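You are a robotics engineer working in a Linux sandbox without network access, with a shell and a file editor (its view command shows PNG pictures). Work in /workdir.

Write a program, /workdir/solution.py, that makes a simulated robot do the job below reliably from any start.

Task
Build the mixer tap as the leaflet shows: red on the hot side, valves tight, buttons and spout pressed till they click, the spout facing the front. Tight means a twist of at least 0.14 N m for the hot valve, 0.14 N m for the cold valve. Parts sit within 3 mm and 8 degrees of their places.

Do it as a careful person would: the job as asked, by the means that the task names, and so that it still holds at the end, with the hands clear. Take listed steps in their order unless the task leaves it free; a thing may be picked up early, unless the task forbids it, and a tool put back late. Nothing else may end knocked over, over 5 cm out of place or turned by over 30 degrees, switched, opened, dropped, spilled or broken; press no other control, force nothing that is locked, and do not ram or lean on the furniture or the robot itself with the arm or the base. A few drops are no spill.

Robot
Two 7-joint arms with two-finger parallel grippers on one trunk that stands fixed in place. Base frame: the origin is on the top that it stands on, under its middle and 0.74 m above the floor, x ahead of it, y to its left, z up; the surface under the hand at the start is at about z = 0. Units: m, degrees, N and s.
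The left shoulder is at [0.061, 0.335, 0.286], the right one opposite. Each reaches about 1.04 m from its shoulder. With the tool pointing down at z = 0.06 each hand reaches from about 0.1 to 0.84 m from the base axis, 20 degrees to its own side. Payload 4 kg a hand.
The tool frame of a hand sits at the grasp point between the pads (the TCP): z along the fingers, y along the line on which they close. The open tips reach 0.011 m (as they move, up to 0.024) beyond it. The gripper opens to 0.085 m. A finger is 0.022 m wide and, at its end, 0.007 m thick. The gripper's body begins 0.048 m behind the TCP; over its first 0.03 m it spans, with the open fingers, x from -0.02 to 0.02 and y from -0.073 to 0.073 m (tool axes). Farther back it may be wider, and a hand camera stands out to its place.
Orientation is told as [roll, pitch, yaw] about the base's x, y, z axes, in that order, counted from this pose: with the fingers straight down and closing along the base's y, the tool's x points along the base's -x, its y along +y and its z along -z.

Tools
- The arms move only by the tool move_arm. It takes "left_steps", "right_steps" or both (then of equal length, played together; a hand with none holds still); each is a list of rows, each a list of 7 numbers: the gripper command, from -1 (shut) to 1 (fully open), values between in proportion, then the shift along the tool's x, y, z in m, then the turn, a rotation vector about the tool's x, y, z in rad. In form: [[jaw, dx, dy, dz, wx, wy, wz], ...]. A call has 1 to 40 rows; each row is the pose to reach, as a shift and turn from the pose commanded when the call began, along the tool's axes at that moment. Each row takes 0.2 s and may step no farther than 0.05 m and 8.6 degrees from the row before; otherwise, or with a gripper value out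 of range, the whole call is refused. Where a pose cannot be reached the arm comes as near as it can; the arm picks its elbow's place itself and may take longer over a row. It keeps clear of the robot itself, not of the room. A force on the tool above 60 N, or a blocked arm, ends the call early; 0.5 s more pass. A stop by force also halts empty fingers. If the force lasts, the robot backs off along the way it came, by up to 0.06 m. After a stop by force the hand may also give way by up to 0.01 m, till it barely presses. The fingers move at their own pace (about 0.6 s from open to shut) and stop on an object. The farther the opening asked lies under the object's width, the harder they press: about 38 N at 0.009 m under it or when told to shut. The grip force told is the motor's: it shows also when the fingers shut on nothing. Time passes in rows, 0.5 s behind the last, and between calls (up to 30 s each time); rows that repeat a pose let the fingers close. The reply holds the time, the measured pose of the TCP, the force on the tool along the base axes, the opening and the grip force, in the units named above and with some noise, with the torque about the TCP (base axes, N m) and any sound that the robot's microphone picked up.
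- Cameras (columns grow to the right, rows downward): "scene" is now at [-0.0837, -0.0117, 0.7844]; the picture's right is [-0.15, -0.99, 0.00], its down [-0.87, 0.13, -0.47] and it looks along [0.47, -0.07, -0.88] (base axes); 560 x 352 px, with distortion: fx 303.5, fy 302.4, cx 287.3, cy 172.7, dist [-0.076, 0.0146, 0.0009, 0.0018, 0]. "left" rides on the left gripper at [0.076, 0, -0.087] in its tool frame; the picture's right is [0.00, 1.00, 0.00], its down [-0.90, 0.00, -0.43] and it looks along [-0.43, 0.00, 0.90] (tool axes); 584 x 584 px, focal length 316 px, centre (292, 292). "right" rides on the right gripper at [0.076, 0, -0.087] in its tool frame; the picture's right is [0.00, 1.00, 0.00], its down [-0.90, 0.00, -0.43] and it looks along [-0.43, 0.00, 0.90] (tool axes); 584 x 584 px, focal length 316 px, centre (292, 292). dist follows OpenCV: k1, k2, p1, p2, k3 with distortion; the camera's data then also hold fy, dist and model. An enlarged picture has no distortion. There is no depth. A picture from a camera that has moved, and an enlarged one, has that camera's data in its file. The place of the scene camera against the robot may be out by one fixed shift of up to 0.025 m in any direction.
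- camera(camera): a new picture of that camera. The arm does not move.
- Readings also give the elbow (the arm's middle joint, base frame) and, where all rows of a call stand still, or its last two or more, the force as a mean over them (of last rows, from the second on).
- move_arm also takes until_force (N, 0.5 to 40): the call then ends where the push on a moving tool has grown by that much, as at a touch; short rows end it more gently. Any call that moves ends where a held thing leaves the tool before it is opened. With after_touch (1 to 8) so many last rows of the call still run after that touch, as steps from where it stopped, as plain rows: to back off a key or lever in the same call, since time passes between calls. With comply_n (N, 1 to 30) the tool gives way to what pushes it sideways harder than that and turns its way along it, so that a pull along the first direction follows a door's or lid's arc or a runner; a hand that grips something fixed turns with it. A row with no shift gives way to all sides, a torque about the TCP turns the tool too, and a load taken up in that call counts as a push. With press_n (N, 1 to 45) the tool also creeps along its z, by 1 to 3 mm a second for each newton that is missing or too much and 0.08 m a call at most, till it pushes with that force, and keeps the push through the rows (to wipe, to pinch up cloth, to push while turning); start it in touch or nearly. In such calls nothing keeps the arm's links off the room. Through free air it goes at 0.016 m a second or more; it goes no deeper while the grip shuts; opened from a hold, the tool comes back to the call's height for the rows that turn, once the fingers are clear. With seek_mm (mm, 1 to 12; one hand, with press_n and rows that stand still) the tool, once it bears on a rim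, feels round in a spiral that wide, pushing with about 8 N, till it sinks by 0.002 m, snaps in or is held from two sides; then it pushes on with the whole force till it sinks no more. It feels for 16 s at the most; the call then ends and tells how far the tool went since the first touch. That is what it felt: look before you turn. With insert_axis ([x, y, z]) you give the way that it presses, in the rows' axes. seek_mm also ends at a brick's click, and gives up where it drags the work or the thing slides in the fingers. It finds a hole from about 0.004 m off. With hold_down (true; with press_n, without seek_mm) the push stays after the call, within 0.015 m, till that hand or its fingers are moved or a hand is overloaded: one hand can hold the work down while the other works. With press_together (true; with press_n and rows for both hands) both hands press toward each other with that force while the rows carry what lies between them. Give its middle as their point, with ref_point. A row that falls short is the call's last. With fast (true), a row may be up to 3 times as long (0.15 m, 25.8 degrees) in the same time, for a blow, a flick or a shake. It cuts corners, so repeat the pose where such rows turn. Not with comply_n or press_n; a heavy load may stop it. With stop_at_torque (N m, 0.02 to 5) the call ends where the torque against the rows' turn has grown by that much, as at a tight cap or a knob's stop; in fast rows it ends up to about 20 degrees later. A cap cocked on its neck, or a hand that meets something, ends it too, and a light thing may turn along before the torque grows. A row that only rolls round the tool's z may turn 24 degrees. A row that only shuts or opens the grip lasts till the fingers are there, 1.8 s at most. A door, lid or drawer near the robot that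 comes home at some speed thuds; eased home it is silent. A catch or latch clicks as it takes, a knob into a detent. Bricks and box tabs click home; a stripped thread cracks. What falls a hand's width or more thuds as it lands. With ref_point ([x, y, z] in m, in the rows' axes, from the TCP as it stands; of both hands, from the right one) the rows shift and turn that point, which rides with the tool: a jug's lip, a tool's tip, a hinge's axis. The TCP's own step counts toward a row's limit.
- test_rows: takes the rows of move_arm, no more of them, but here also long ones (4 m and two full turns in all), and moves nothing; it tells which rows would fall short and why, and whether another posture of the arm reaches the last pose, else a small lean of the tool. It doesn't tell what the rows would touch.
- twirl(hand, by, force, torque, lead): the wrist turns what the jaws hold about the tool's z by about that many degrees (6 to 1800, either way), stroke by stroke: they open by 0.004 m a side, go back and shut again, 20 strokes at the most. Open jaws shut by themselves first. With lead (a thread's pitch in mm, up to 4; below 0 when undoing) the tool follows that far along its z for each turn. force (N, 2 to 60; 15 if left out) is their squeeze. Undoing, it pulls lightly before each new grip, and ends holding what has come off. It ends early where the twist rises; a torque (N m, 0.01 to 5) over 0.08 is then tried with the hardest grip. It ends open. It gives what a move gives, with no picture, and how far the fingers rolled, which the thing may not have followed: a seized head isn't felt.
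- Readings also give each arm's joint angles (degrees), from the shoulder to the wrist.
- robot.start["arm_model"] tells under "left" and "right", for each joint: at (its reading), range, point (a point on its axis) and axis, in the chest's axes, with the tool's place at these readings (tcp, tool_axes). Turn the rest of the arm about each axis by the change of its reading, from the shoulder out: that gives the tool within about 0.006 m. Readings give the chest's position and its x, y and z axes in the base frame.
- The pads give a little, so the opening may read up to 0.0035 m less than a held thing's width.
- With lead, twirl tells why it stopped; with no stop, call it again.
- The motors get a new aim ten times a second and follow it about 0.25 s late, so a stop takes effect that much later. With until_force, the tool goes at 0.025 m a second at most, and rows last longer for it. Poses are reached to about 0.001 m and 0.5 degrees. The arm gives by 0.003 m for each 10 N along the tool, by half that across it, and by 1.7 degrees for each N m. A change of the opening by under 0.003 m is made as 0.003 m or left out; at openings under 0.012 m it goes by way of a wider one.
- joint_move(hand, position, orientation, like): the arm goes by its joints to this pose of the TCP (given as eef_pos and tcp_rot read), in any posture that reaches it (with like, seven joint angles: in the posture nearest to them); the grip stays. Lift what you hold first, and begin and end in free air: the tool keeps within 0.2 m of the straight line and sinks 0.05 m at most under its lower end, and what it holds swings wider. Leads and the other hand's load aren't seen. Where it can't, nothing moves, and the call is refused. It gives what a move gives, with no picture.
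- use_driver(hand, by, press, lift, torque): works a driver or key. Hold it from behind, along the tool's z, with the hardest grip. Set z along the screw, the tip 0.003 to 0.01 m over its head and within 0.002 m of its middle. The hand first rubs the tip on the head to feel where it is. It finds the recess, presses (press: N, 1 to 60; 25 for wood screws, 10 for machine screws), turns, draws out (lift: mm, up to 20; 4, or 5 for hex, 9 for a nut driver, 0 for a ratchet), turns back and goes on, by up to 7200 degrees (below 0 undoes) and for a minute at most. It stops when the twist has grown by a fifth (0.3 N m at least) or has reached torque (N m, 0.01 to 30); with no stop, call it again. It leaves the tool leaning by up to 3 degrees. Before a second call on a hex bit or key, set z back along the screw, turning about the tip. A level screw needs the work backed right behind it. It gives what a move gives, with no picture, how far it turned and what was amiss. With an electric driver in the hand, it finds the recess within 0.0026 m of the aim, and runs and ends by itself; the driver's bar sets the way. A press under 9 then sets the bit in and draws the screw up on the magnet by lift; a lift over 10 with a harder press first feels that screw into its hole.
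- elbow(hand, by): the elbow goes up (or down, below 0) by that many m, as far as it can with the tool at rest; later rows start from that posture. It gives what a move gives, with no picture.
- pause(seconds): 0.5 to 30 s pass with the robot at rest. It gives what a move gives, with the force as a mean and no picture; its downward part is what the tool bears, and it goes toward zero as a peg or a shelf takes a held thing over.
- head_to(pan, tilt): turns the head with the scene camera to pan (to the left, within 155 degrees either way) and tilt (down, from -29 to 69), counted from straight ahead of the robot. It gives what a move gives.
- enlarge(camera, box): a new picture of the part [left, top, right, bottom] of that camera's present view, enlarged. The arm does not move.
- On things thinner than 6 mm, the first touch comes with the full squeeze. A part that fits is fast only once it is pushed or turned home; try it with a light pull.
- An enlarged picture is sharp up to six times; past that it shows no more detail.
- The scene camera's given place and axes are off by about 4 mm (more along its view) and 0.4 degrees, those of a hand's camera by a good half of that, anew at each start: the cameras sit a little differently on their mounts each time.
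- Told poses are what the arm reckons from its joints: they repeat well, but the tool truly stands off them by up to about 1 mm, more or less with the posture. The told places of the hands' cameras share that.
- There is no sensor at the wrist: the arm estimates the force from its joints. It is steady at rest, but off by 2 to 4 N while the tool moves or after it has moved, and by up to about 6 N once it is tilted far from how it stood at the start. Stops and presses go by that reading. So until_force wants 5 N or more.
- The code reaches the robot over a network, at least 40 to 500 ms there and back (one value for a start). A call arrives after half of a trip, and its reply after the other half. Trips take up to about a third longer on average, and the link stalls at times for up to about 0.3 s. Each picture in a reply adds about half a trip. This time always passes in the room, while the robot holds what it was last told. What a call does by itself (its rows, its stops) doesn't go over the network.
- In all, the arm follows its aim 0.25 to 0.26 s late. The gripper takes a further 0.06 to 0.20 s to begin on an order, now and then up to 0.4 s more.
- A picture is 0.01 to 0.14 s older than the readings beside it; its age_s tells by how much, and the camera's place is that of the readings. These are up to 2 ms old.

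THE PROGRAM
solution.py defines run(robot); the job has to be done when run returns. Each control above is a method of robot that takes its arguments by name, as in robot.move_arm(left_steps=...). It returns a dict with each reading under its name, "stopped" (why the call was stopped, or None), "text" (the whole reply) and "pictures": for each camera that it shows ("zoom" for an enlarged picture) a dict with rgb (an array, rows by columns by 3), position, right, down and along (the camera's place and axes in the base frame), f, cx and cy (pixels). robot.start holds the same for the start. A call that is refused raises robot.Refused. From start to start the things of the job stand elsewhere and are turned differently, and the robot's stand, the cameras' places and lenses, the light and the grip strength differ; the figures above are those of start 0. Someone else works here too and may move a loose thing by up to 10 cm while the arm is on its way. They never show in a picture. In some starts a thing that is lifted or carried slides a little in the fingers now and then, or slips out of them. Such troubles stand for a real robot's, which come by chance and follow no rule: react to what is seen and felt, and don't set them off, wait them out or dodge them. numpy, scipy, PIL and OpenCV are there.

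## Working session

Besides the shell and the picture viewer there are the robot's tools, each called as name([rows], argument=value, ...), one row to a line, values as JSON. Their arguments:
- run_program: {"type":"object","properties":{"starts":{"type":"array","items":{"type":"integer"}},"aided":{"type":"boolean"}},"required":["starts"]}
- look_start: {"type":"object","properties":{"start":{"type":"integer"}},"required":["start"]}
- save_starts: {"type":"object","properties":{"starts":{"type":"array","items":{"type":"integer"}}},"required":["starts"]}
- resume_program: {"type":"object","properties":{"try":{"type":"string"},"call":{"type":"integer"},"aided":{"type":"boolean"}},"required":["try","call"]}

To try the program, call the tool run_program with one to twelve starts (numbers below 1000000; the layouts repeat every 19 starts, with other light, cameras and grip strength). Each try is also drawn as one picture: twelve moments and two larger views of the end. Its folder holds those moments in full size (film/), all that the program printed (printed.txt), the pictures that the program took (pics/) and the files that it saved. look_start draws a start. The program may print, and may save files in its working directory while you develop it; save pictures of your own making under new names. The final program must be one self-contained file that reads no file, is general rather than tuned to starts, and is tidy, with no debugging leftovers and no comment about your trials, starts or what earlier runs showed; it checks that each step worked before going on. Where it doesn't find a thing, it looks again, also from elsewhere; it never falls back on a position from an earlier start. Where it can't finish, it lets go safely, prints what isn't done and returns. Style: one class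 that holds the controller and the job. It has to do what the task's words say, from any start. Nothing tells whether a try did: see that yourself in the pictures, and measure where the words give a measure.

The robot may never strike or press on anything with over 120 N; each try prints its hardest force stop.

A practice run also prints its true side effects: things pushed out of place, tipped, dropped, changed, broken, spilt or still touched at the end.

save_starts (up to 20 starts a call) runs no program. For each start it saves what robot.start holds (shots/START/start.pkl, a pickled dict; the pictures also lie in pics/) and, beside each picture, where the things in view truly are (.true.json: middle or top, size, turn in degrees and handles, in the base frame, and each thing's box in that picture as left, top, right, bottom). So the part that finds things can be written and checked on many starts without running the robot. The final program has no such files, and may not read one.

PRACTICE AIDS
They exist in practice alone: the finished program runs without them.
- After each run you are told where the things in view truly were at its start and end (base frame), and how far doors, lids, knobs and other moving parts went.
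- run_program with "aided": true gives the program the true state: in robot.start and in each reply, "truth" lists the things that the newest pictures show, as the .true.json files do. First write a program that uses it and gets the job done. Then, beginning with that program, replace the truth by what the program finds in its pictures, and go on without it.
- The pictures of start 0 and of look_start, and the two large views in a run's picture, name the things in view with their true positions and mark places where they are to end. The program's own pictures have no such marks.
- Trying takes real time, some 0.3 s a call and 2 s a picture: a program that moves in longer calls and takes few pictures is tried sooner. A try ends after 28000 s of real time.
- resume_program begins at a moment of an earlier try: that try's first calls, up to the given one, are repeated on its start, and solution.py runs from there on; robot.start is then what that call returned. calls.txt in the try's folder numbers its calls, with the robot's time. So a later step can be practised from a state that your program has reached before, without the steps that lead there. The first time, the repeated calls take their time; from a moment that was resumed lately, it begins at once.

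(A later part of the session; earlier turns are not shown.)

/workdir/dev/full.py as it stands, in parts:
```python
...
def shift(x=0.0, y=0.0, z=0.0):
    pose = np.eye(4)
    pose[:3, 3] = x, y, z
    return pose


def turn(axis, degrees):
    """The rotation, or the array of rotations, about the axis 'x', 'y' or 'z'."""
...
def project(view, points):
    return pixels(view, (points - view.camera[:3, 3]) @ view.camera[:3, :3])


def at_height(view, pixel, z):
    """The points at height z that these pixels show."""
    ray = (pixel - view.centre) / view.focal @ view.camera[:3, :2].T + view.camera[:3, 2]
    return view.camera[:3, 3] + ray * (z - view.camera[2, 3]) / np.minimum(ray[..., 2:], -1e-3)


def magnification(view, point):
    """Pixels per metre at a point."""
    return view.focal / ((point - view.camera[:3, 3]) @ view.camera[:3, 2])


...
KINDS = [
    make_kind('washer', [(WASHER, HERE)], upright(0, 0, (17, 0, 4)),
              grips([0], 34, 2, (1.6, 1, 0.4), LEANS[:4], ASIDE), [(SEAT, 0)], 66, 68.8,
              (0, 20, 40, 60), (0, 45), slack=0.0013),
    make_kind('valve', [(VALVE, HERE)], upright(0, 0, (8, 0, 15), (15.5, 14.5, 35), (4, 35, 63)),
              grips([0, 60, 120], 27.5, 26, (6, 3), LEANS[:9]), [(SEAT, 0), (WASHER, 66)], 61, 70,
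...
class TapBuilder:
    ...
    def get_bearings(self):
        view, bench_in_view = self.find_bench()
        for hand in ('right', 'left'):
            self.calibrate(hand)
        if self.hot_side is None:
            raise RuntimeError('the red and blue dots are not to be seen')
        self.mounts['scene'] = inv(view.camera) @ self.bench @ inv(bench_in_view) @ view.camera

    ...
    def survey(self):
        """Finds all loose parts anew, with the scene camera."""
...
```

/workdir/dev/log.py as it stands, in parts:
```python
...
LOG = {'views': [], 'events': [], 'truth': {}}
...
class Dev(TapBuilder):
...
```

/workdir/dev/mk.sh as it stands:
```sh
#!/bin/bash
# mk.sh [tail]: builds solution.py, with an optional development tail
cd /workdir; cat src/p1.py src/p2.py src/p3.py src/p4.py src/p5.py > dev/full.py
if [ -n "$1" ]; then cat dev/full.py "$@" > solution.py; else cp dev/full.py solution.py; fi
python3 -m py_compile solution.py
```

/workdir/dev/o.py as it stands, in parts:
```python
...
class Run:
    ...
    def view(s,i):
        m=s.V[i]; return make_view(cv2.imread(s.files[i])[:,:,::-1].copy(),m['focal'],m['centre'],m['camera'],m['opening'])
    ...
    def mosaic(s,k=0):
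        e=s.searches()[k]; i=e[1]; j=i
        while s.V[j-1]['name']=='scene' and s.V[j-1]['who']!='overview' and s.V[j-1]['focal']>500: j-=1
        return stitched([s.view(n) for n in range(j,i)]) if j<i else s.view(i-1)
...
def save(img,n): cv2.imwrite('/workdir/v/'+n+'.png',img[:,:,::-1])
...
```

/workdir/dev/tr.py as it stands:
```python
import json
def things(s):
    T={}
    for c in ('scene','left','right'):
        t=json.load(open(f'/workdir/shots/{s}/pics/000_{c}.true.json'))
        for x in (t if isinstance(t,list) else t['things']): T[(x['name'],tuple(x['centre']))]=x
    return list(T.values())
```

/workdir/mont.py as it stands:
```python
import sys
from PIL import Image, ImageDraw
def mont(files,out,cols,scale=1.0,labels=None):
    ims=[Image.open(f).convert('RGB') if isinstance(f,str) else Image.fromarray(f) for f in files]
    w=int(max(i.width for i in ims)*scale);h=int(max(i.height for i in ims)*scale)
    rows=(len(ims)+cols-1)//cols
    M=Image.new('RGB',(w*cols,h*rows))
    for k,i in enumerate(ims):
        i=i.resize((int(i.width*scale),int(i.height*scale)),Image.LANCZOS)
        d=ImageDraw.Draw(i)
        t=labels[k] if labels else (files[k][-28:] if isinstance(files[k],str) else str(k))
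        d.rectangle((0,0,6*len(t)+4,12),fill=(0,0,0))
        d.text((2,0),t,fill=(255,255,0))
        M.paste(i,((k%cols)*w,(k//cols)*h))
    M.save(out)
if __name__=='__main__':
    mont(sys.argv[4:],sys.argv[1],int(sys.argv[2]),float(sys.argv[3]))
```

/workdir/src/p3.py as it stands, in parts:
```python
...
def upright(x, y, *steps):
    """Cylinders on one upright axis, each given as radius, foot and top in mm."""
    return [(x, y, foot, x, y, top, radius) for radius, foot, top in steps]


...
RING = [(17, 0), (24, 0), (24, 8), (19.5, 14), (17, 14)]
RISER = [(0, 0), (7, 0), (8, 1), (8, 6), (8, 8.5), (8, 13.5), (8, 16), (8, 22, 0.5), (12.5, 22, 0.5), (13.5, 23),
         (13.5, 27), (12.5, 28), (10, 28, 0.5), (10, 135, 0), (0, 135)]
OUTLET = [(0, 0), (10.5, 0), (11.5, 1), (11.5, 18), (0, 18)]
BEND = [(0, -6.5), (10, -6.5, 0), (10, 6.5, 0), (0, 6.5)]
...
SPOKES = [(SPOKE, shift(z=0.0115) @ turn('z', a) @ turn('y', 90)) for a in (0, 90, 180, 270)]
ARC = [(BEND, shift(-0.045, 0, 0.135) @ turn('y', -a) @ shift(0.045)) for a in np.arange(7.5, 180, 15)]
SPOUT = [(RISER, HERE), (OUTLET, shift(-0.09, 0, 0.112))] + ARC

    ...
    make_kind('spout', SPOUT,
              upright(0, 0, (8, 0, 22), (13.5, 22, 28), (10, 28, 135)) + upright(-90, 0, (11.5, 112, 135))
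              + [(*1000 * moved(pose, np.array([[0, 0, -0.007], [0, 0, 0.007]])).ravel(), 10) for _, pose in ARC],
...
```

View /workdir/v/a.png

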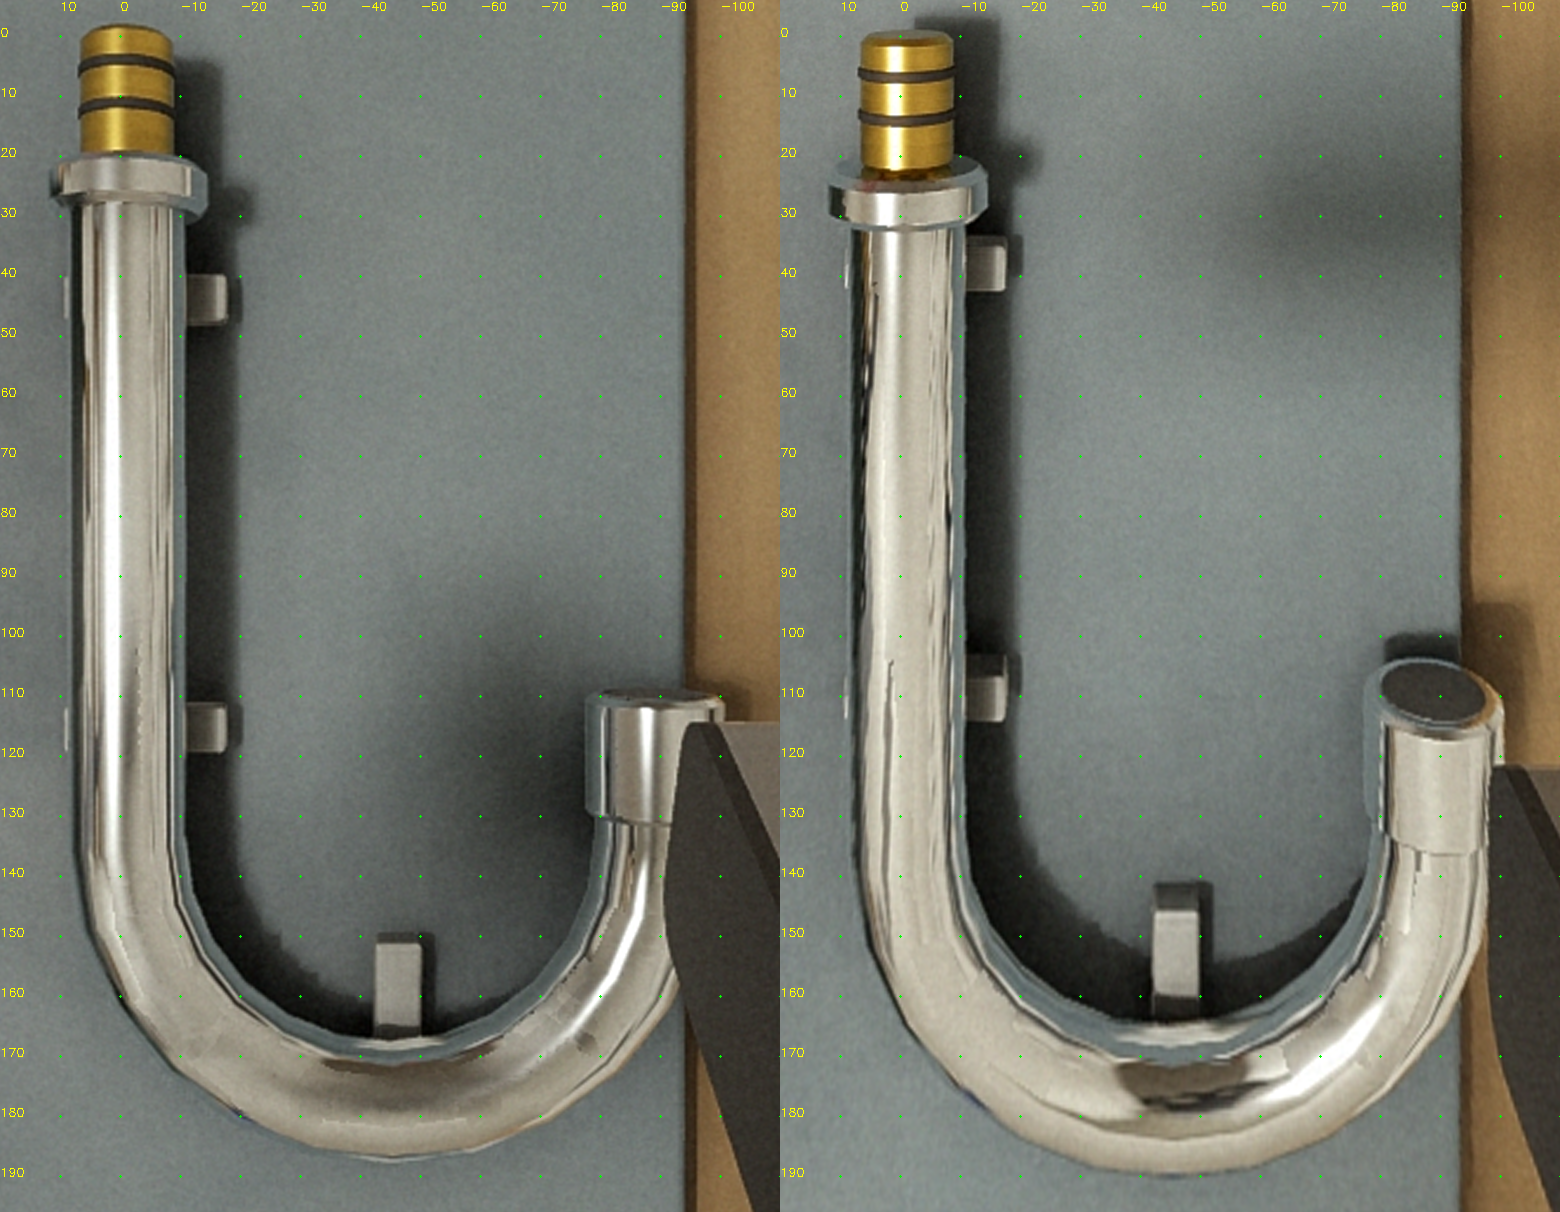

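```bash
cd /workdir; python3 - <<'EOF'
p=open('src/p3.py').read()
p=p.replace("""RISER = [(0, 0), (7, 0), (8, 1), (8, 6), (8, 8.5), (8, 13.5), (8, 16), (8, 22, 0.5), (12.5, 22, 0.5), (13.5, 23),
         (13.5, 27), (12.5, 28), (10, 28, 0.5), (10, 135, 0), (0, 135)]
OUTLET = [(0, 0), (10.5, 0), (11.5, 1), (11.5, 18), (0, 18)]""","""RISER = [(0, 0), (7, 0), (8, 1), (8, 5), (8, 7), (8, 12), (8, 14), (8, 22, 0.5), (12.2, 22, 0.5), (13.2, 23),
         (13.2, 28), (12.2, 29), (10, 29, 0.5), (10, 132, 0), (0, 132)]
OUTLET = [(0, 0), (10.5, 0), (11.5, 1), (11.5, 20), (0, 20)]""")
p=p.replace("shift(-0.045, 0, 0.135) @ turn('y', -a) @ shift(0.045)","shift(-0.044, 0, 0.132) @ turn('y', -a) @ shift(0.0437)").replace("shift(-0.09, 0, 0.112)","shift(-0.088, 0, 0.1105)")
p=p.replace("(10, 28, 135)) + upright(-90, 0, (11.5, 112, 135))","(10, 28, 132)) + upright(-88, 0, (11.5, 110, 132))")
open('src/p3.py','w').write(p)
EOF
python3 - <<'EOF'
exec(open('/workdir/dev/o.py').read())
ims=[]
for n in ('009_start0','009_start10','009_start16'):
    r=Run(n); v=r.mosaic(); scale=magnification(v,at_height(v,np.array(v.rgb.shape[1::-1])/2,0.02))
    t=time.time()
    bg=cv2.medianBlur(v.rgb,int(0.04*scale)*2+1)
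    d=np.log(cv2.GaussianBlur(v.rgb,(0,0),1).astype(np.float32)+12)-np.log(bg.astype(np.float32)+12)
    m=d.mean(2,keepdims=True); D=np.clip((3*norm(d-m,axis=2)+np.maximum(m[...,0],-0.5*m[...,0]))/0.35,0,1)**2
    print(time.time()-t,scale)
    ims.append(np.hstack([cv2.resize(v.rgb,(780,300)),cv2.resize(np.dstack([255*D]*3).astype(np.uint8),(780,300))]))
save(np.vstack(ims),'a')
EOF
```

```text
0.15218162536621094 1373.4518855463389
0.2548558712005615 1419.689287382358
0.1943531036376953 1240.8955019001367
```

View /workdir/v/a.png

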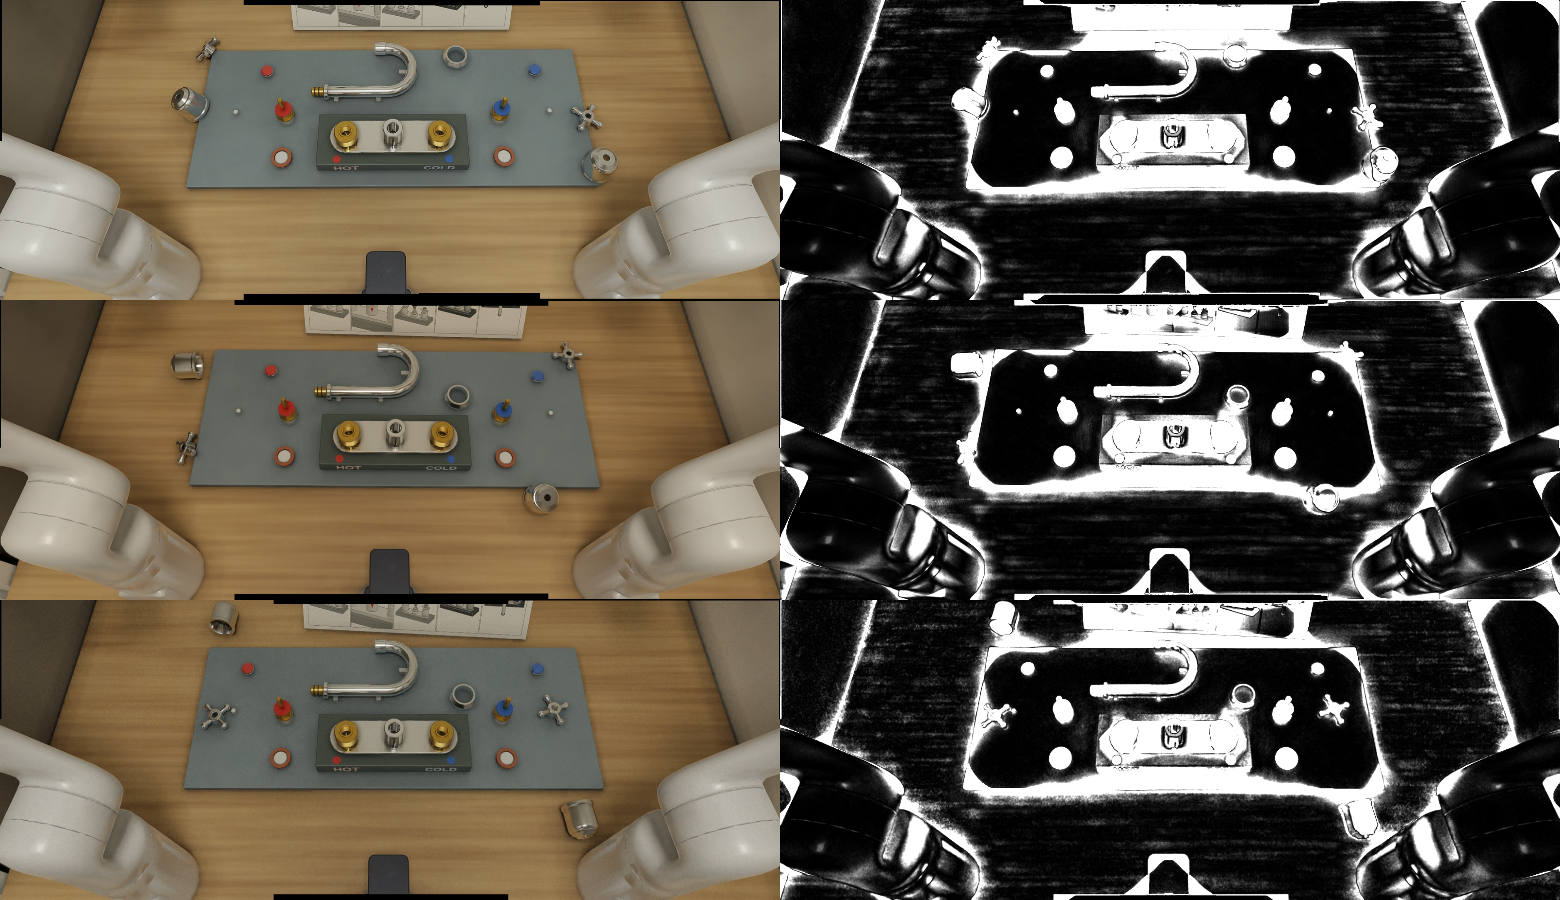

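```bash
cd /workdir; cat > dev/t2.py <<'EOF'
def _job(self):
    self.get_bearings()
    self.search = lambda view: LOG['events'].append(('search', len(LOG['views']), self.bench, self.leaflet, []))
    self.survey()
Dev.job = _job
Dev.say = lambda self,*a: print(*a) if a[0] in('calibrated','REFUSED') else None
EOF
dev/mk.sh dev/log.py dev/t2.py
python3 - <<'EOF'
exec(open('/workdir/dev/o.py').read())
def spots(view,size):
    scale = magnification(view, at_height(view, np.array(view.rgb.shape[1::-1]) / 2, 0.02))
    if 'bold' not in view.fields:
        image = cv2.GaussianBlur(16 * np.sqrt(view.rgb.astype(np.float32) + 4), (0, 0), 0.8)
        gx, gy = cv2.Scharr(image, -1, 1, 0) / 32, cv2.Scharr(image, -1, 0, 1) / 32
        xx, yy, xy = (np.einsum('ijk,ijk->ij', a, b) for a, b in ((gx, gx), (gy, gy), (gx, gy)))
        e=xx+yy; print(np.median(e))
        view.fields['bold']=cv2.resize(np.dstack([xx-yy,2*xy,e])/(e+100)[...,None],None,fx=.25,fy=.25,interpolation=cv2.INTER_AREA)
    s=cv2.GaussianBlur(view.fields['bold'],(0,0),min(0.65*size,0.03)*scale/4)
    c=s[...,2]-norm(s[...,:2],axis=2)
    peaks=c==ndimage.maximum_filter(c,5)
    return at_height(view,4*(np.argwhere(peaks)[np.argsort(-c[peaks]),::-1]+.5),0.025)
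for n in ('009_start0','009_start1','009_start10','009_start16'):
    r=Run(n); v=r.mosaic(); T=true_things(r.start)
    for k in KINDS:
        S=spots(v,k.size); o=[]
        for t in T:
            if k.name in t['name'].split()[-1]:
                d=norm(S[:,:2]-at_height(v,project(v,np.array(t['centre'])),0.025)[:2],axis=1); o.append((int(d.argmin()),round(1000*d.min())))
        print(k.name,o,end=' ')
    print()
EOF
```

```text
0.9322812
washer [(10, 5), (12, 5)] valve [(10, 15), (8, 14)] cover [(4, 4), (6, 4)] handle [(6, 5), (4, 3)] button [(34, 7), (48, 4)] ring [(13, 3)] spout [(3, 75)] 
1.5678016
washer [(13, 5), (16, 5)] valve [(10, 13), (8, 14)] cover [(3, 11), (5, 9)] handle [(6, 4), (7, 2)] button [(35, 7), (45, 8)] ring [(15, 1)] spout [(4, 77)] 
0.7428645
washer [(11, 9), (10, 8)] valve [(13, 13), (9, 9)] cover [(3, 19), (6, 8)] handle [(5, 0), (6, 3)] button [(40, 5), (52, 5)] ring [(14, 2)] spout [(5, 76)] 
2.1404433
washer [(11, 7), (13, 7)] valve [(13, 12), (10, 11)] cover [(3, 15), (6, 6)] handle [(6, 4), (8, 4)] button [(43, 9), (51, 4)] ring [(15, 1)] spout [(7, 76)] 
```

run_program(starts=[2,3,4,7,13,14,15,17])

```text
start 2: the program ran to its end; ended at 63 s after 41 calls; force stops 0; side effects: none; picture: runs/010_start2/film.png
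truly, at the start (base frame, m): fibre washer middle [0.29, 0.275, 0.023], turned -90.0 degrees; valve cover middle [0.308, 0.405, 0.036], turned -7.0 degrees; cross handle middle [0.439, 0.444, 0.011], turned 112.0 degrees; fibre washer middle [0.29, -0.095, 0.023], turned -90.0 degrees; valve cover middle [0.275, -0.214, 0.036], turned -114.0 degrees; cross handle middle [0.48, -0.264, 0.014], turned 160.0 degrees; spout ring middle [0.485, -0.063, 0.019], turned 168.0 degrees; hot valve middle [0.365, 0.275, 0.046], turned -90.0 degrees; hot button middle [0.455, 0.35, 0.018], turned -90.0 degrees; cold valve middle [0.365, -0.095, 0.046], turned -90.0 degrees; cold button middle [0.436, -0.175, 0.018], turned 8.0 degrees; spout middle [0.45, 0.137, 0.03], turned 20.0 degrees; tap body middle [0.315, 0.09, 0.045], turned -90.0 degrees; tap parts board middle [0.375, 0.09, 0.014], turned -90.0 degrees; tap leaflet middle [0.634, 0.027, 0.133], turned -92.0 degrees
truly, at the end (base frame, m): fibre washer middle [0.29, 0.275, 0.023], turned -90.0 degrees; valve cover middle [0.308, 0.405, 0.036], turned -7.0 degrees; cross handle middle [0.439, 0.444, 0.011], turned 112.0 degrees; fibre washer middle [0.29, -0.095, 0.023], turned -90.0 degrees; valve cover middle [0.275, -0.214, 0.036], turned -114.0 degrees; cross handle middle [0.48, -0.264, 0.014], turned 160.0 degrees; spout ring middle [0.485, -0.063, 0.019], turned 168.0 degrees; hot valve middle [0.365, 0.275, 0.046], turned -90.0 degrees; hot button middle [0.455, 0.35, 0.018], turned -90.0 degrees; cold valve middle [0.365, -0.095, 0.046], turned -90.0 degrees; cold button middle [0.436, -0.175, 0.018], turned 8.0 degrees; spout middle [0.45, 0.137, 0.03], turned 20.0 degrees; tap body middle [0.315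, 0.09, 0.045], turned -90.0 degrees; tap parts board middle [0.375, 0.09, 0.014], turned -90.0 degrees
calibrated right [314.5  89.8  -0. ] t0.0 h-0 mount [-0.7 -2.  -2.1  0.8 -3.2  0.5] drift [-0.9 -0.3  0.3] hot 1
calibrated left [314.2  89.   -0.2] t0.0 h0 mount [-1.2  1.  -3.4  0.8  4.6 -8.9] drift [-1.1 -0.7 -0.7] hot 1

start 3: the program ran to its end; ended at 73 s after 42 calls; force stops 0; side effects: none; picture: runs/010_start3/film.png
truly, at the start (base frame, m): fibre washer middle [0.29, 0.275, 0.023], turned -90.0 degrees; valve cover middle [0.295, 0.365, 0.036], turned -90.0 degrees; cross handle middle [0.436, 0.421, 0.021], turned 170.0 degrees; fibre washer middle [0.29, -0.095, 0.023], turned -90.0 degrees; valve cover middle [0.228, -0.22, 0.03], turned 55.0 degrees; cross handle middle [0.326, -0.221, 0.021], turned 49.0 degrees; spout ring middle [0.478, -0.025, 0.019], turned -32.0 degrees; hot valve middle [0.365, 0.275, 0.046], turned -90.0 degrees; hot button middle [0.443, 0.323, 0.018], turned -90.0 degrees; cold valve middle [0.365, -0.095, 0.046], turned -90.0 degrees; cold button middle [0.442, -0.133, 0.018], turned 39.0 degrees; spout middle [0.45, 0.137, 0.03], turned 20.0 degrees; tap body middle [0.315, 0.09, 0.045], turned -90.0 degrees; tap parts board middle [0.375, 0.09, 0.014], turned -90.0 degrees; tap leaflet middle [0.628, 0.094, 0.133], turned -91.0 degrees
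truly, at the end (base frame, m): fibre washer middle [0.29, 0.275, 0.023], turned -90.0 degrees; valve cover middle [0.295, 0.365, 0.036], turned -90.0 degrees; cross handle middle [0.436, 0.421, 0.021], turned 170.0 degrees; fibre washer middle [0.29, -0.095, 0.023], turned -90.0 degrees; valve cover middle [0.228, -0.22, 0.03], turned 55.0 degrees; cross handle middle [0.326, -0.221, 0.021], turned 49.0 degrees; spout ring middle [0.478, -0.025, 0.019], turned -32.0 degrees; hot valve middle [0.365, 0.275, 0.046], turned -90.0 degrees; hot button middle [0.443, 0.323, 0.018], turned -90.0 degrees; cold valve middle [0.365, -0.095, 0.046], turned -90.0 degrees; cold button middle [0.442, -0.133, 0.018], turned 39.0 degrees; spout middle [0.45, 0.137, 0.03], turned 20.0 degrees; tap body middle [0.315, 0.09, 0.045], turned -90.0 degrees; tap parts board middle [0.375, 0.09, 0.014], turned -90.0 degrees
calibrated right [315.9  90.    0.1] t0.0 h-0 mount [ 2.   1.9  5.4 -1.  -4.1 -0.4] drift [ 0.6 -0.   0.5] hot 1
calibrated left [315.9  89.6  -0. ] t0.0 h-0 mount [-0.6  1.2 -4.8 -1.7 -0.2  3.6] drift [ 0.5  0.4 -0.3] hot 1

start 4: the program ran to its end; ended at 73 s after 40 calls; force stops 0; side effects: none; picture: runs/010_start4/film.png
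truly, at the start (base frame, m): fibre washer middle [0.24, 0.175, 0.023], turned -90.0 degrees; valve cover middle [0.405, 0.346, 0.031], turned 74.0 degrees; cross handle middle [0.317, 0.318, 0.021], turned -89.0 degrees; fibre washer middle [0.24, -0.195, 0.023], turned -90.0 degrees; valve cover middle [0.191, -0.369, 0.029], turned 40.0 degrees; cross handle middle [0.325, -0.321, 0.021], turned 150.0 degrees; spout ring middle [0.391, -0.153, 0.019], turned -135.0 degrees; hot valve middle [0.315, 0.175, 0.046], turned -90.0 degrees; hot button middle [0.419, 0.232, 0.018], turned 174.0 degrees; cold valve middle [0.315, -0.195, 0.046], turned -90.0 degrees; cold button middle [0.403, -0.281, 0.018], turned -90.0 degrees; spout middle [0.4, 0.037, 0.03], turned 20.0 degrees; tap leaflet middle [0.596, 0.046, 0.133], turned -91.0 degrees; tap parts board middle [0.325, -0.01, 0.014], turned -90.0 degrees; tap body middle [0.265, -0.01, 0.045], turned -90.0 degrees
truly, at the end (base frame, m): fibre washer middle [0.24, 0.175, 0.023], turned -90.0 degrees; valve cover middle [0.405, 0.346, 0.031], turned 74.0 degrees; cross handle middle [0.317, 0.318, 0.021], turned -89.0 degrees; fibre washer middle [0.24, -0.195, 0.023], turned -90.0 degrees; valve cover middle [0.191, -0.369, 0.029], turned 40.0 degrees; cross handle middle [0.325, -0.321, 0.021], turned 150.0 degrees; spout ring middle [0.391, -0.153, 0.019], turned -135.0 degrees; hot valve middle [0.315, 0.175, 0.046], turned -90.0 degrees; hot button middle [0.419, 0.232, 0.018], turned 174.0 degrees; cold valve middle [0.315, -0.195, 0.046], turned -90.0 degrees; cold button middle [0.403, -0.281, 0.018], turned -90.0 degrees; spout middle [0.4, 0.037, 0.03], turned 20.0 degrees
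calibrated right [265.4  -9.7   0.2] t0.0 h-0 mount [-3.2 -1.2  5.4  3.7  4.5 -3.2] drift [-0.3  0.4  0.4] hot 1
calibrated left [264.1  -9.4   0.1] t0.0 h-0 mount [ 0.8  0.1 -0.5 -2.6 -6.8  1.5] drift [-0.3  0.6 -0.1] hot 1

start 7: the program ran to its end; ended at 73 s after 41 calls; force stops 0; side effects: none; picture: runs/010_start7/film.png
truly, at the start (base frame, m): fibre washer middle [0.29, 0.275, 0.023], turned -90.0 degrees; valve cover middle [0.295, 0.365, 0.036], turned -90.0 degrees; cross handle middle [0.372, 0.384, 0.021], turned -56.0 degrees; fibre washer middle [0.29, -0.095, 0.023], turned -90.0 degrees; valve cover middle [0.219, -0.224, 0.033], turned 42.0 degrees; cross handle middle [0.363, -0.218, 0.021], turned 171.0 degrees; spout ring middle [0.435, -0.087, 0.019], turned 178.0 degrees; hot valve middle [0.365, 0.275, 0.046], turned -90.0 degrees; hot button middle [0.469, 0.31, 0.018], turned 39.0 degrees; cold valve middle [0.365, -0.095, 0.046], turned -90.0 degrees; cold button middle [0.46, -0.141, 0.018], turned 90.0 degrees; spout middle [0.45, 0.137, 0.03], turned 20.0 degrees; tap leaflet middle [0.63, 0.16, 0.133], turned -92.0 degrees; tap body middle [0.315, 0.09, 0.045], turned -90.0 degrees; tap parts board middle [0.375, 0.09, 0.014], turned -90.0 degrees
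truly, at the end (base frame, m): fibre washer middle [0.29, 0.275, 0.023], turned -90.0 degrees; valve cover middle [0.295, 0.365, 0.036], turned -90.0 degrees; cross handle middle [0.372, 0.384, 0.021], turned -56.0 degrees; fibre washer middle [0.29, -0.095, 0.023], turned -90.0 degrees; valve cover middle [0.219, -0.224, 0.033], turned 42.0 degrees; cross handle middle [0.363, -0.218, 0.021], turned 171.0 degrees; spout ring middle [0.435, -0.087, 0.019], turned 178.0 degrees; hot valve middle [0.365, 0.275, 0.046], turned -90.0 degrees; hot button middle [0.469, 0.31, 0.018], turned 39.0 degrees; cold valve middle [0.365, -0.095, 0.046], turned -90.0 degrees; cold button middle [0.46, -0.141, 0.018], turned 90.0 degrees; spout middle [0.45, 0.137, 0.03], turned 20.0 degrees; tap leaflet middle [0.63, 0.16, 0.133], turned -92.0 degrees; tap body middle [0.315, 0.09, 0.045], turned -90.0 degrees; tap parts board middle [0.375, 0.09, 0.014], turned -90.0 degrees
calibrated right [314.7  91.   -0. ] t0.0 h-0 mount [ 0.3 -1.2 -1.7 -0.9 -0.9  3.2] drift [-0.9  1.1  0.4] hot 1
calibrated left [314.2  90.4   0. ] t0.0 h0 mount [-0.9  1.8  2.   0.1  4.6 -3.4] drift [-0.7  0.4 -0.3] hot 1

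start 13: the program ran to its end; ended at 63 s after 40 calls; force stops 0; side effects: none; picture: runs/010_start13/film.png
truly, at the start (base frame, m): fibre washer middle [0.29, 0.225, 0.023], turned -90.0 degrees; valve cover middle [0.295, 0.315, 0.036], turned -90.0 degrees; cross handle middle [0.35, 0.392, 0.015], turned -86.0 degrees; fibre washer middle [0.29, -0.145, 0.023], turned -90.0 degrees; valve cover middle [0.223, -0.229, 0.03], turned 5.0 degrees; cross handle middle [0.382, -0.251, 0.022], turned -70.0 degrees; spout ring middle [0.457, -0.055, 0.019], turned -4.0 degrees; hot valve middle [0.365, 0.225, 0.046], turned -90.0 degrees; hot button middle [0.455, 0.3, 0.018], turned -90.0 degrees; cold valve middle [0.365, -0.145, 0.046], turned -90.0 degrees; cold button middle [0.455, -0.22, 0.018], turned -90.0 degrees; spout middle [0.45, 0.087, 0.03], turned 20.0 degrees; tap body middle [0.315, 0.04, 0.045], turned -90.0 degrees; tap leaflet middle [0.641, 0.01, 0.133], turned -90.0 degrees; tap parts board middle [0.375, 0.04, 0.014], turned -90.0 degrees
truly, at the end (base frame, m): fibre washer middle [0.29, 0.225, 0.023], turned -90.0 degrees; valve cover middle [0.295, 0.315, 0.036], turned -90.0 degrees; cross handle middle [0.35, 0.392, 0.015], turned -86.0 degrees; fibre washer middle [0.29, -0.145, 0.023], turned -90.0 degrees; valve cover middle [0.223, -0.229, 0.03], turned 5.0 degrees; cross handle middle [0.382, -0.251, 0.022], turned -70.0 degrees; spout ring middle [0.457, -0.055, 0.019], turned -4.0 degrees; hot valve middle [0.365, 0.225, 0.046], turned -90.0 degrees; hot button middle [0.455, 0.3, 0.018], turned -90.0 degrees; cold valve middle [0.365, -0.145, 0.046], turned -90.0 degrees; cold button middle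 [0.455, -0.22, 0.018], turned -90.0 degrees; spout middle [0.45, 0.087, 0.03], turned 20.0 degrees
calibrated right [314.4  40.6  -0. ] t0.0 h-0 mount [-0.7  1.9  0.9 -1.3  0.5  0.4] drift [-0.7  0.3  0.3] hot 1
calibrated left [314.   40.6  -0.2] t0.0 h0 mount [-0.7  4.3 -4.1  3.   3.5 -2.3] drift [-0.3 -0.1 -0.7] hot 1

start 14: the program ran to its end; ended at 68 s after 39 calls; force stops 0; side effects: none; picture: runs/010_start14/film.png
truly, at the start (base frame, m): fibre washer middle [0.29, 0.225, 0.023], turned -90.0 degrees; valve cover middle [0.323, 0.367, 0.036], turned -134.0 degrees; cross handle middle [0.457, 0.389, 0.016], turned -31.0 degrees; fibre washer middle [0.29, -0.145, 0.023], turned -90.0 degrees; valve cover middle [0.201, -0.197, 0.024], turned -20.0 degrees; cross handle middle [0.386, -0.273, 0.021], turned 80.0 degrees; spout ring middle [0.429, -0.1, 0.019], turned -123.0 degrees; hot valve middle [0.365, 0.225, 0.046], turned -90.0 degrees; hot button middle [0.451, 0.276, 0.018], turned -138.0 degrees; cold valve middle [0.365, -0.145, 0.046], turned -90.0 degrees; cold button middle [0.469, -0.211, 0.018], turned 4.0 degrees; spout middle [0.45, 0.087, 0.03], turned 20.0 degrees; tap leaflet middle [0.622, 0.052, 0.133], turned -89.0 degrees; tap body middle [0.315, 0.04, 0.045], turned -90.0 degrees; tap parts board middle [0.375, 0.04, 0.014], turned -90.0 degrees
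truly, at the end (base frame, m): fibre washer middle [0.29, 0.225, 0.023], turned -90.0 degrees; valve cover middle [0.323, 0.367, 0.036], turned -134.0 degrees; cross handle middle [0.457, 0.389, 0.016], turned -31.0 degrees; fibre washer middle [0.29, -0.145, 0.023], turned -90.0 degrees; valve cover middle [0.201, -0.197, 0.024], turned -20.0 degrees; cross handle middle [0.386, -0.273, 0.021], turned 80.0 degrees; spout ring middle [0.429, -0.1, 0.019], turned -123.0 degrees; hot valve middle [0.365, 0.225, 0.046], turned -90.0 degrees; hot button middle [0.451, 0.276, 0.018], turned -138.0 degrees; cold valve middle [0.365, -0.145, 0.046], turned -90.0 degrees; cold button middle [0.469, -0.211, 0.018], turned 4.0 degrees; spout middle [0.45, 0.087, 0.03], turned 20.0 degrees
calibrated right [314.3  39.    0.1] t0.0 h-0 mount [ 1.7  3.6  3.9 -0.   0.4 -0.9] drift [ 0.  -0.5  0.2] hot 1
calibrated left [314.7  39.   -0. ] t0.0 h-0 mount [ 0.7 -2.  -4.8 -5.4  4.5 -0. ] drift [-0.3 -0.5 -0.1] hot 1

start 15: the program ran to its end; ended at 81 s after 39 calls; force stops 0; side effects: none; picture: runs/010_start15/film.png
truly, at the start (base frame, m): fibre washer middle [0.29, 0.275, 0.023], turned -90.0 degrees; valve cover middle [0.295, 0.365, 0.036], turned -90.0 degrees; cross handle middle [0.516, 0.394, 0.016], turned -95.0 degrees; fibre washer middle [0.29, -0.095, 0.023], turned -90.0 degrees; valve cover middle [0.249, -0.249, 0.031], turned -165.0 degrees; cross handle middle [0.429, -0.235, 0.021], turned -122.0 degrees; spout ring middle [0.471, -0.077, 0.019], turned -130.0 degrees; hot valve middle [0.365, 0.275, 0.046], turned -90.0 degrees; hot button middle [0.455, 0.35, 0.018], turned -90.0 degrees; cold valve middle [0.365,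 -0.095, 0.046], turned -90.0 degrees; cold button middle [0.438, -0.137, 0.018], turned -89.0 degrees; spout middle [0.45, 0.137, 0.03], turned 20.0 degrees; tap body middle [0.315, 0.09, 0.045], turned -90.0 degrees; tap parts board middle [0.375, 0.09, 0.014], turned -90.0 degrees; tap leaflet middle [0.646, 0.002, 0.133], turned -88.0 degrees
truly, at the end (base frame, m): fibre washer middle [0.29, 0.275, 0.023], turned -90.0 degrees; valve cover middle [0.295, 0.365, 0.036], turned -90.0 degrees; cross handle middle [0.516, 0.394, 0.016], turned -95.0 degrees; fibre washer middle [0.29, -0.095, 0.023], turned -90.0 degrees; valve cover middle [0.249, -0.249, 0.031], turned -165.0 degrees; cross handle middle [0.429, -0.235, 0.021], turned -122.0 degrees; spout ring middle [0.471, -0.077, 0.019], turned -130.0 degrees; hot valve middle [0.365, 0.275, 0.046], turned -90.0 degrees; hot button middle [0.455, 0.35, 0.018], turned -90.0 degrees; cold valve middle [0.365, -0.095, 0.046], turned -90.0 degrees; cold button middle [0.438, -0.137, 0.018], turned -89.0 degrees; spout middle [0.45, 0.137, 0.03], turned 20.0 degrees; tap body middle [0.315, 0.09, 0.045], turned -90.0 degrees; tap parts board middle [0.375, 0.09, 0.014], turned -90.0 degrees
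calibrated right [315.   90.1   0.1] t0.0 h-0 mount [ 1.8 -1.3  1.6  2.1  2.3 -4.7] drift [-0.6 -0.4  0.4] hot 1
calibrated left [315.2  89.5   0.2] t0.0 h0 mount [ 0.3  0.3  3.7  4.   1.3 -2.6] drift [-0.4 -1.  -0.4] hot 1

start 17: the program ran to its end; ended at 69 s after 41 calls; force stops 0; side effects: none; picture: runs/010_start17/film.png
truly, at the start (base frame, m): fibre washer middle [0.29, 0.225, 0.023], turned -90.0 degrees; valve cover middle [0.493, 0.392, 0.03], turned 141.0 degrees; cross handle middle [0.311, 0.354, 0.021], turned 150.0 degrees; fibre washer middle [0.29, -0.145, 0.023], turned -90.0 degrees; valve cover middle [0.199, -0.165, 0.024], turned -20.0 degrees; cross handle middle [0.379, -0.312, 0.015], turned -73.0 degrees; spout ring middle [0.472, -0.151, 0.019], turned 8.0 degrees; hot valve middle [0.365, 0.225, 0.046], turned -90.0 degrees; hot button middle [0.442, 0.268, 0.018], turned -106.0 degrees; cold valve middle [0.365, -0.145, 0.046], turned -90.0 degrees; cold button middle [0.435, -0.221, 0.018], turned 82.0 degrees; spout middle [0.45, 0.087, 0.03], turned 20.0 degrees; tap body middle [0.315, 0.04, 0.045], turned -90.0 degrees; tap parts board middle [0.375, 0.04, 0.014], turned -90.0 degrees; tap leaflet middle [0.628, 0.092, 0.133], turned -87.0 degrees
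truly, at the end (base frame, m): fibre washer middle [0.29, 0.225, 0.023], turned -90.0 degrees; valve cover middle [0.493, 0.392, 0.03], turned 141.0 degrees; cross handle middle [0.311, 0.354, 0.021], turned 150.0 degrees; fibre washer middle [0.29, -0.145, 0.023], turned -90.0 degrees; valve cover middle [0.199, -0.165, 0.024], turned -20.0 degrees; cross handle middle [0.379, -0.312, 0.015], turned -73.0 degrees; spout ring middle [0.472, -0.151, 0.019], turned 8.0 degrees; hot valve middle [0.365, 0.225, 0.046], turned -90.0 degrees; hot button middle [0.442, 0.268, 0.018], turned -106.0 degrees; cold valve middle [0.365, -0.145, 0.046], turned -90.0 degrees; cold button middle [0.435, -0.221, 0.018], turned 82.0 degrees; spout middle [0.45, 0.087, 0.03], turned 20.0 degrees
calibrated right [315.5  39.8   0.1] t0.0 h-0 mount [-0.5 -1.4  0.7  4.8  2.1  1.2] drift [ 0.5 -0.3  0.5] hot 1
calibrated left [315.4  40.2   0.2] t0.0 h-0 mount [-1.  -2.1  1.5  3.4  2.3  3. ] drift [ 0.8  0.2 -0.4] hot 1
```

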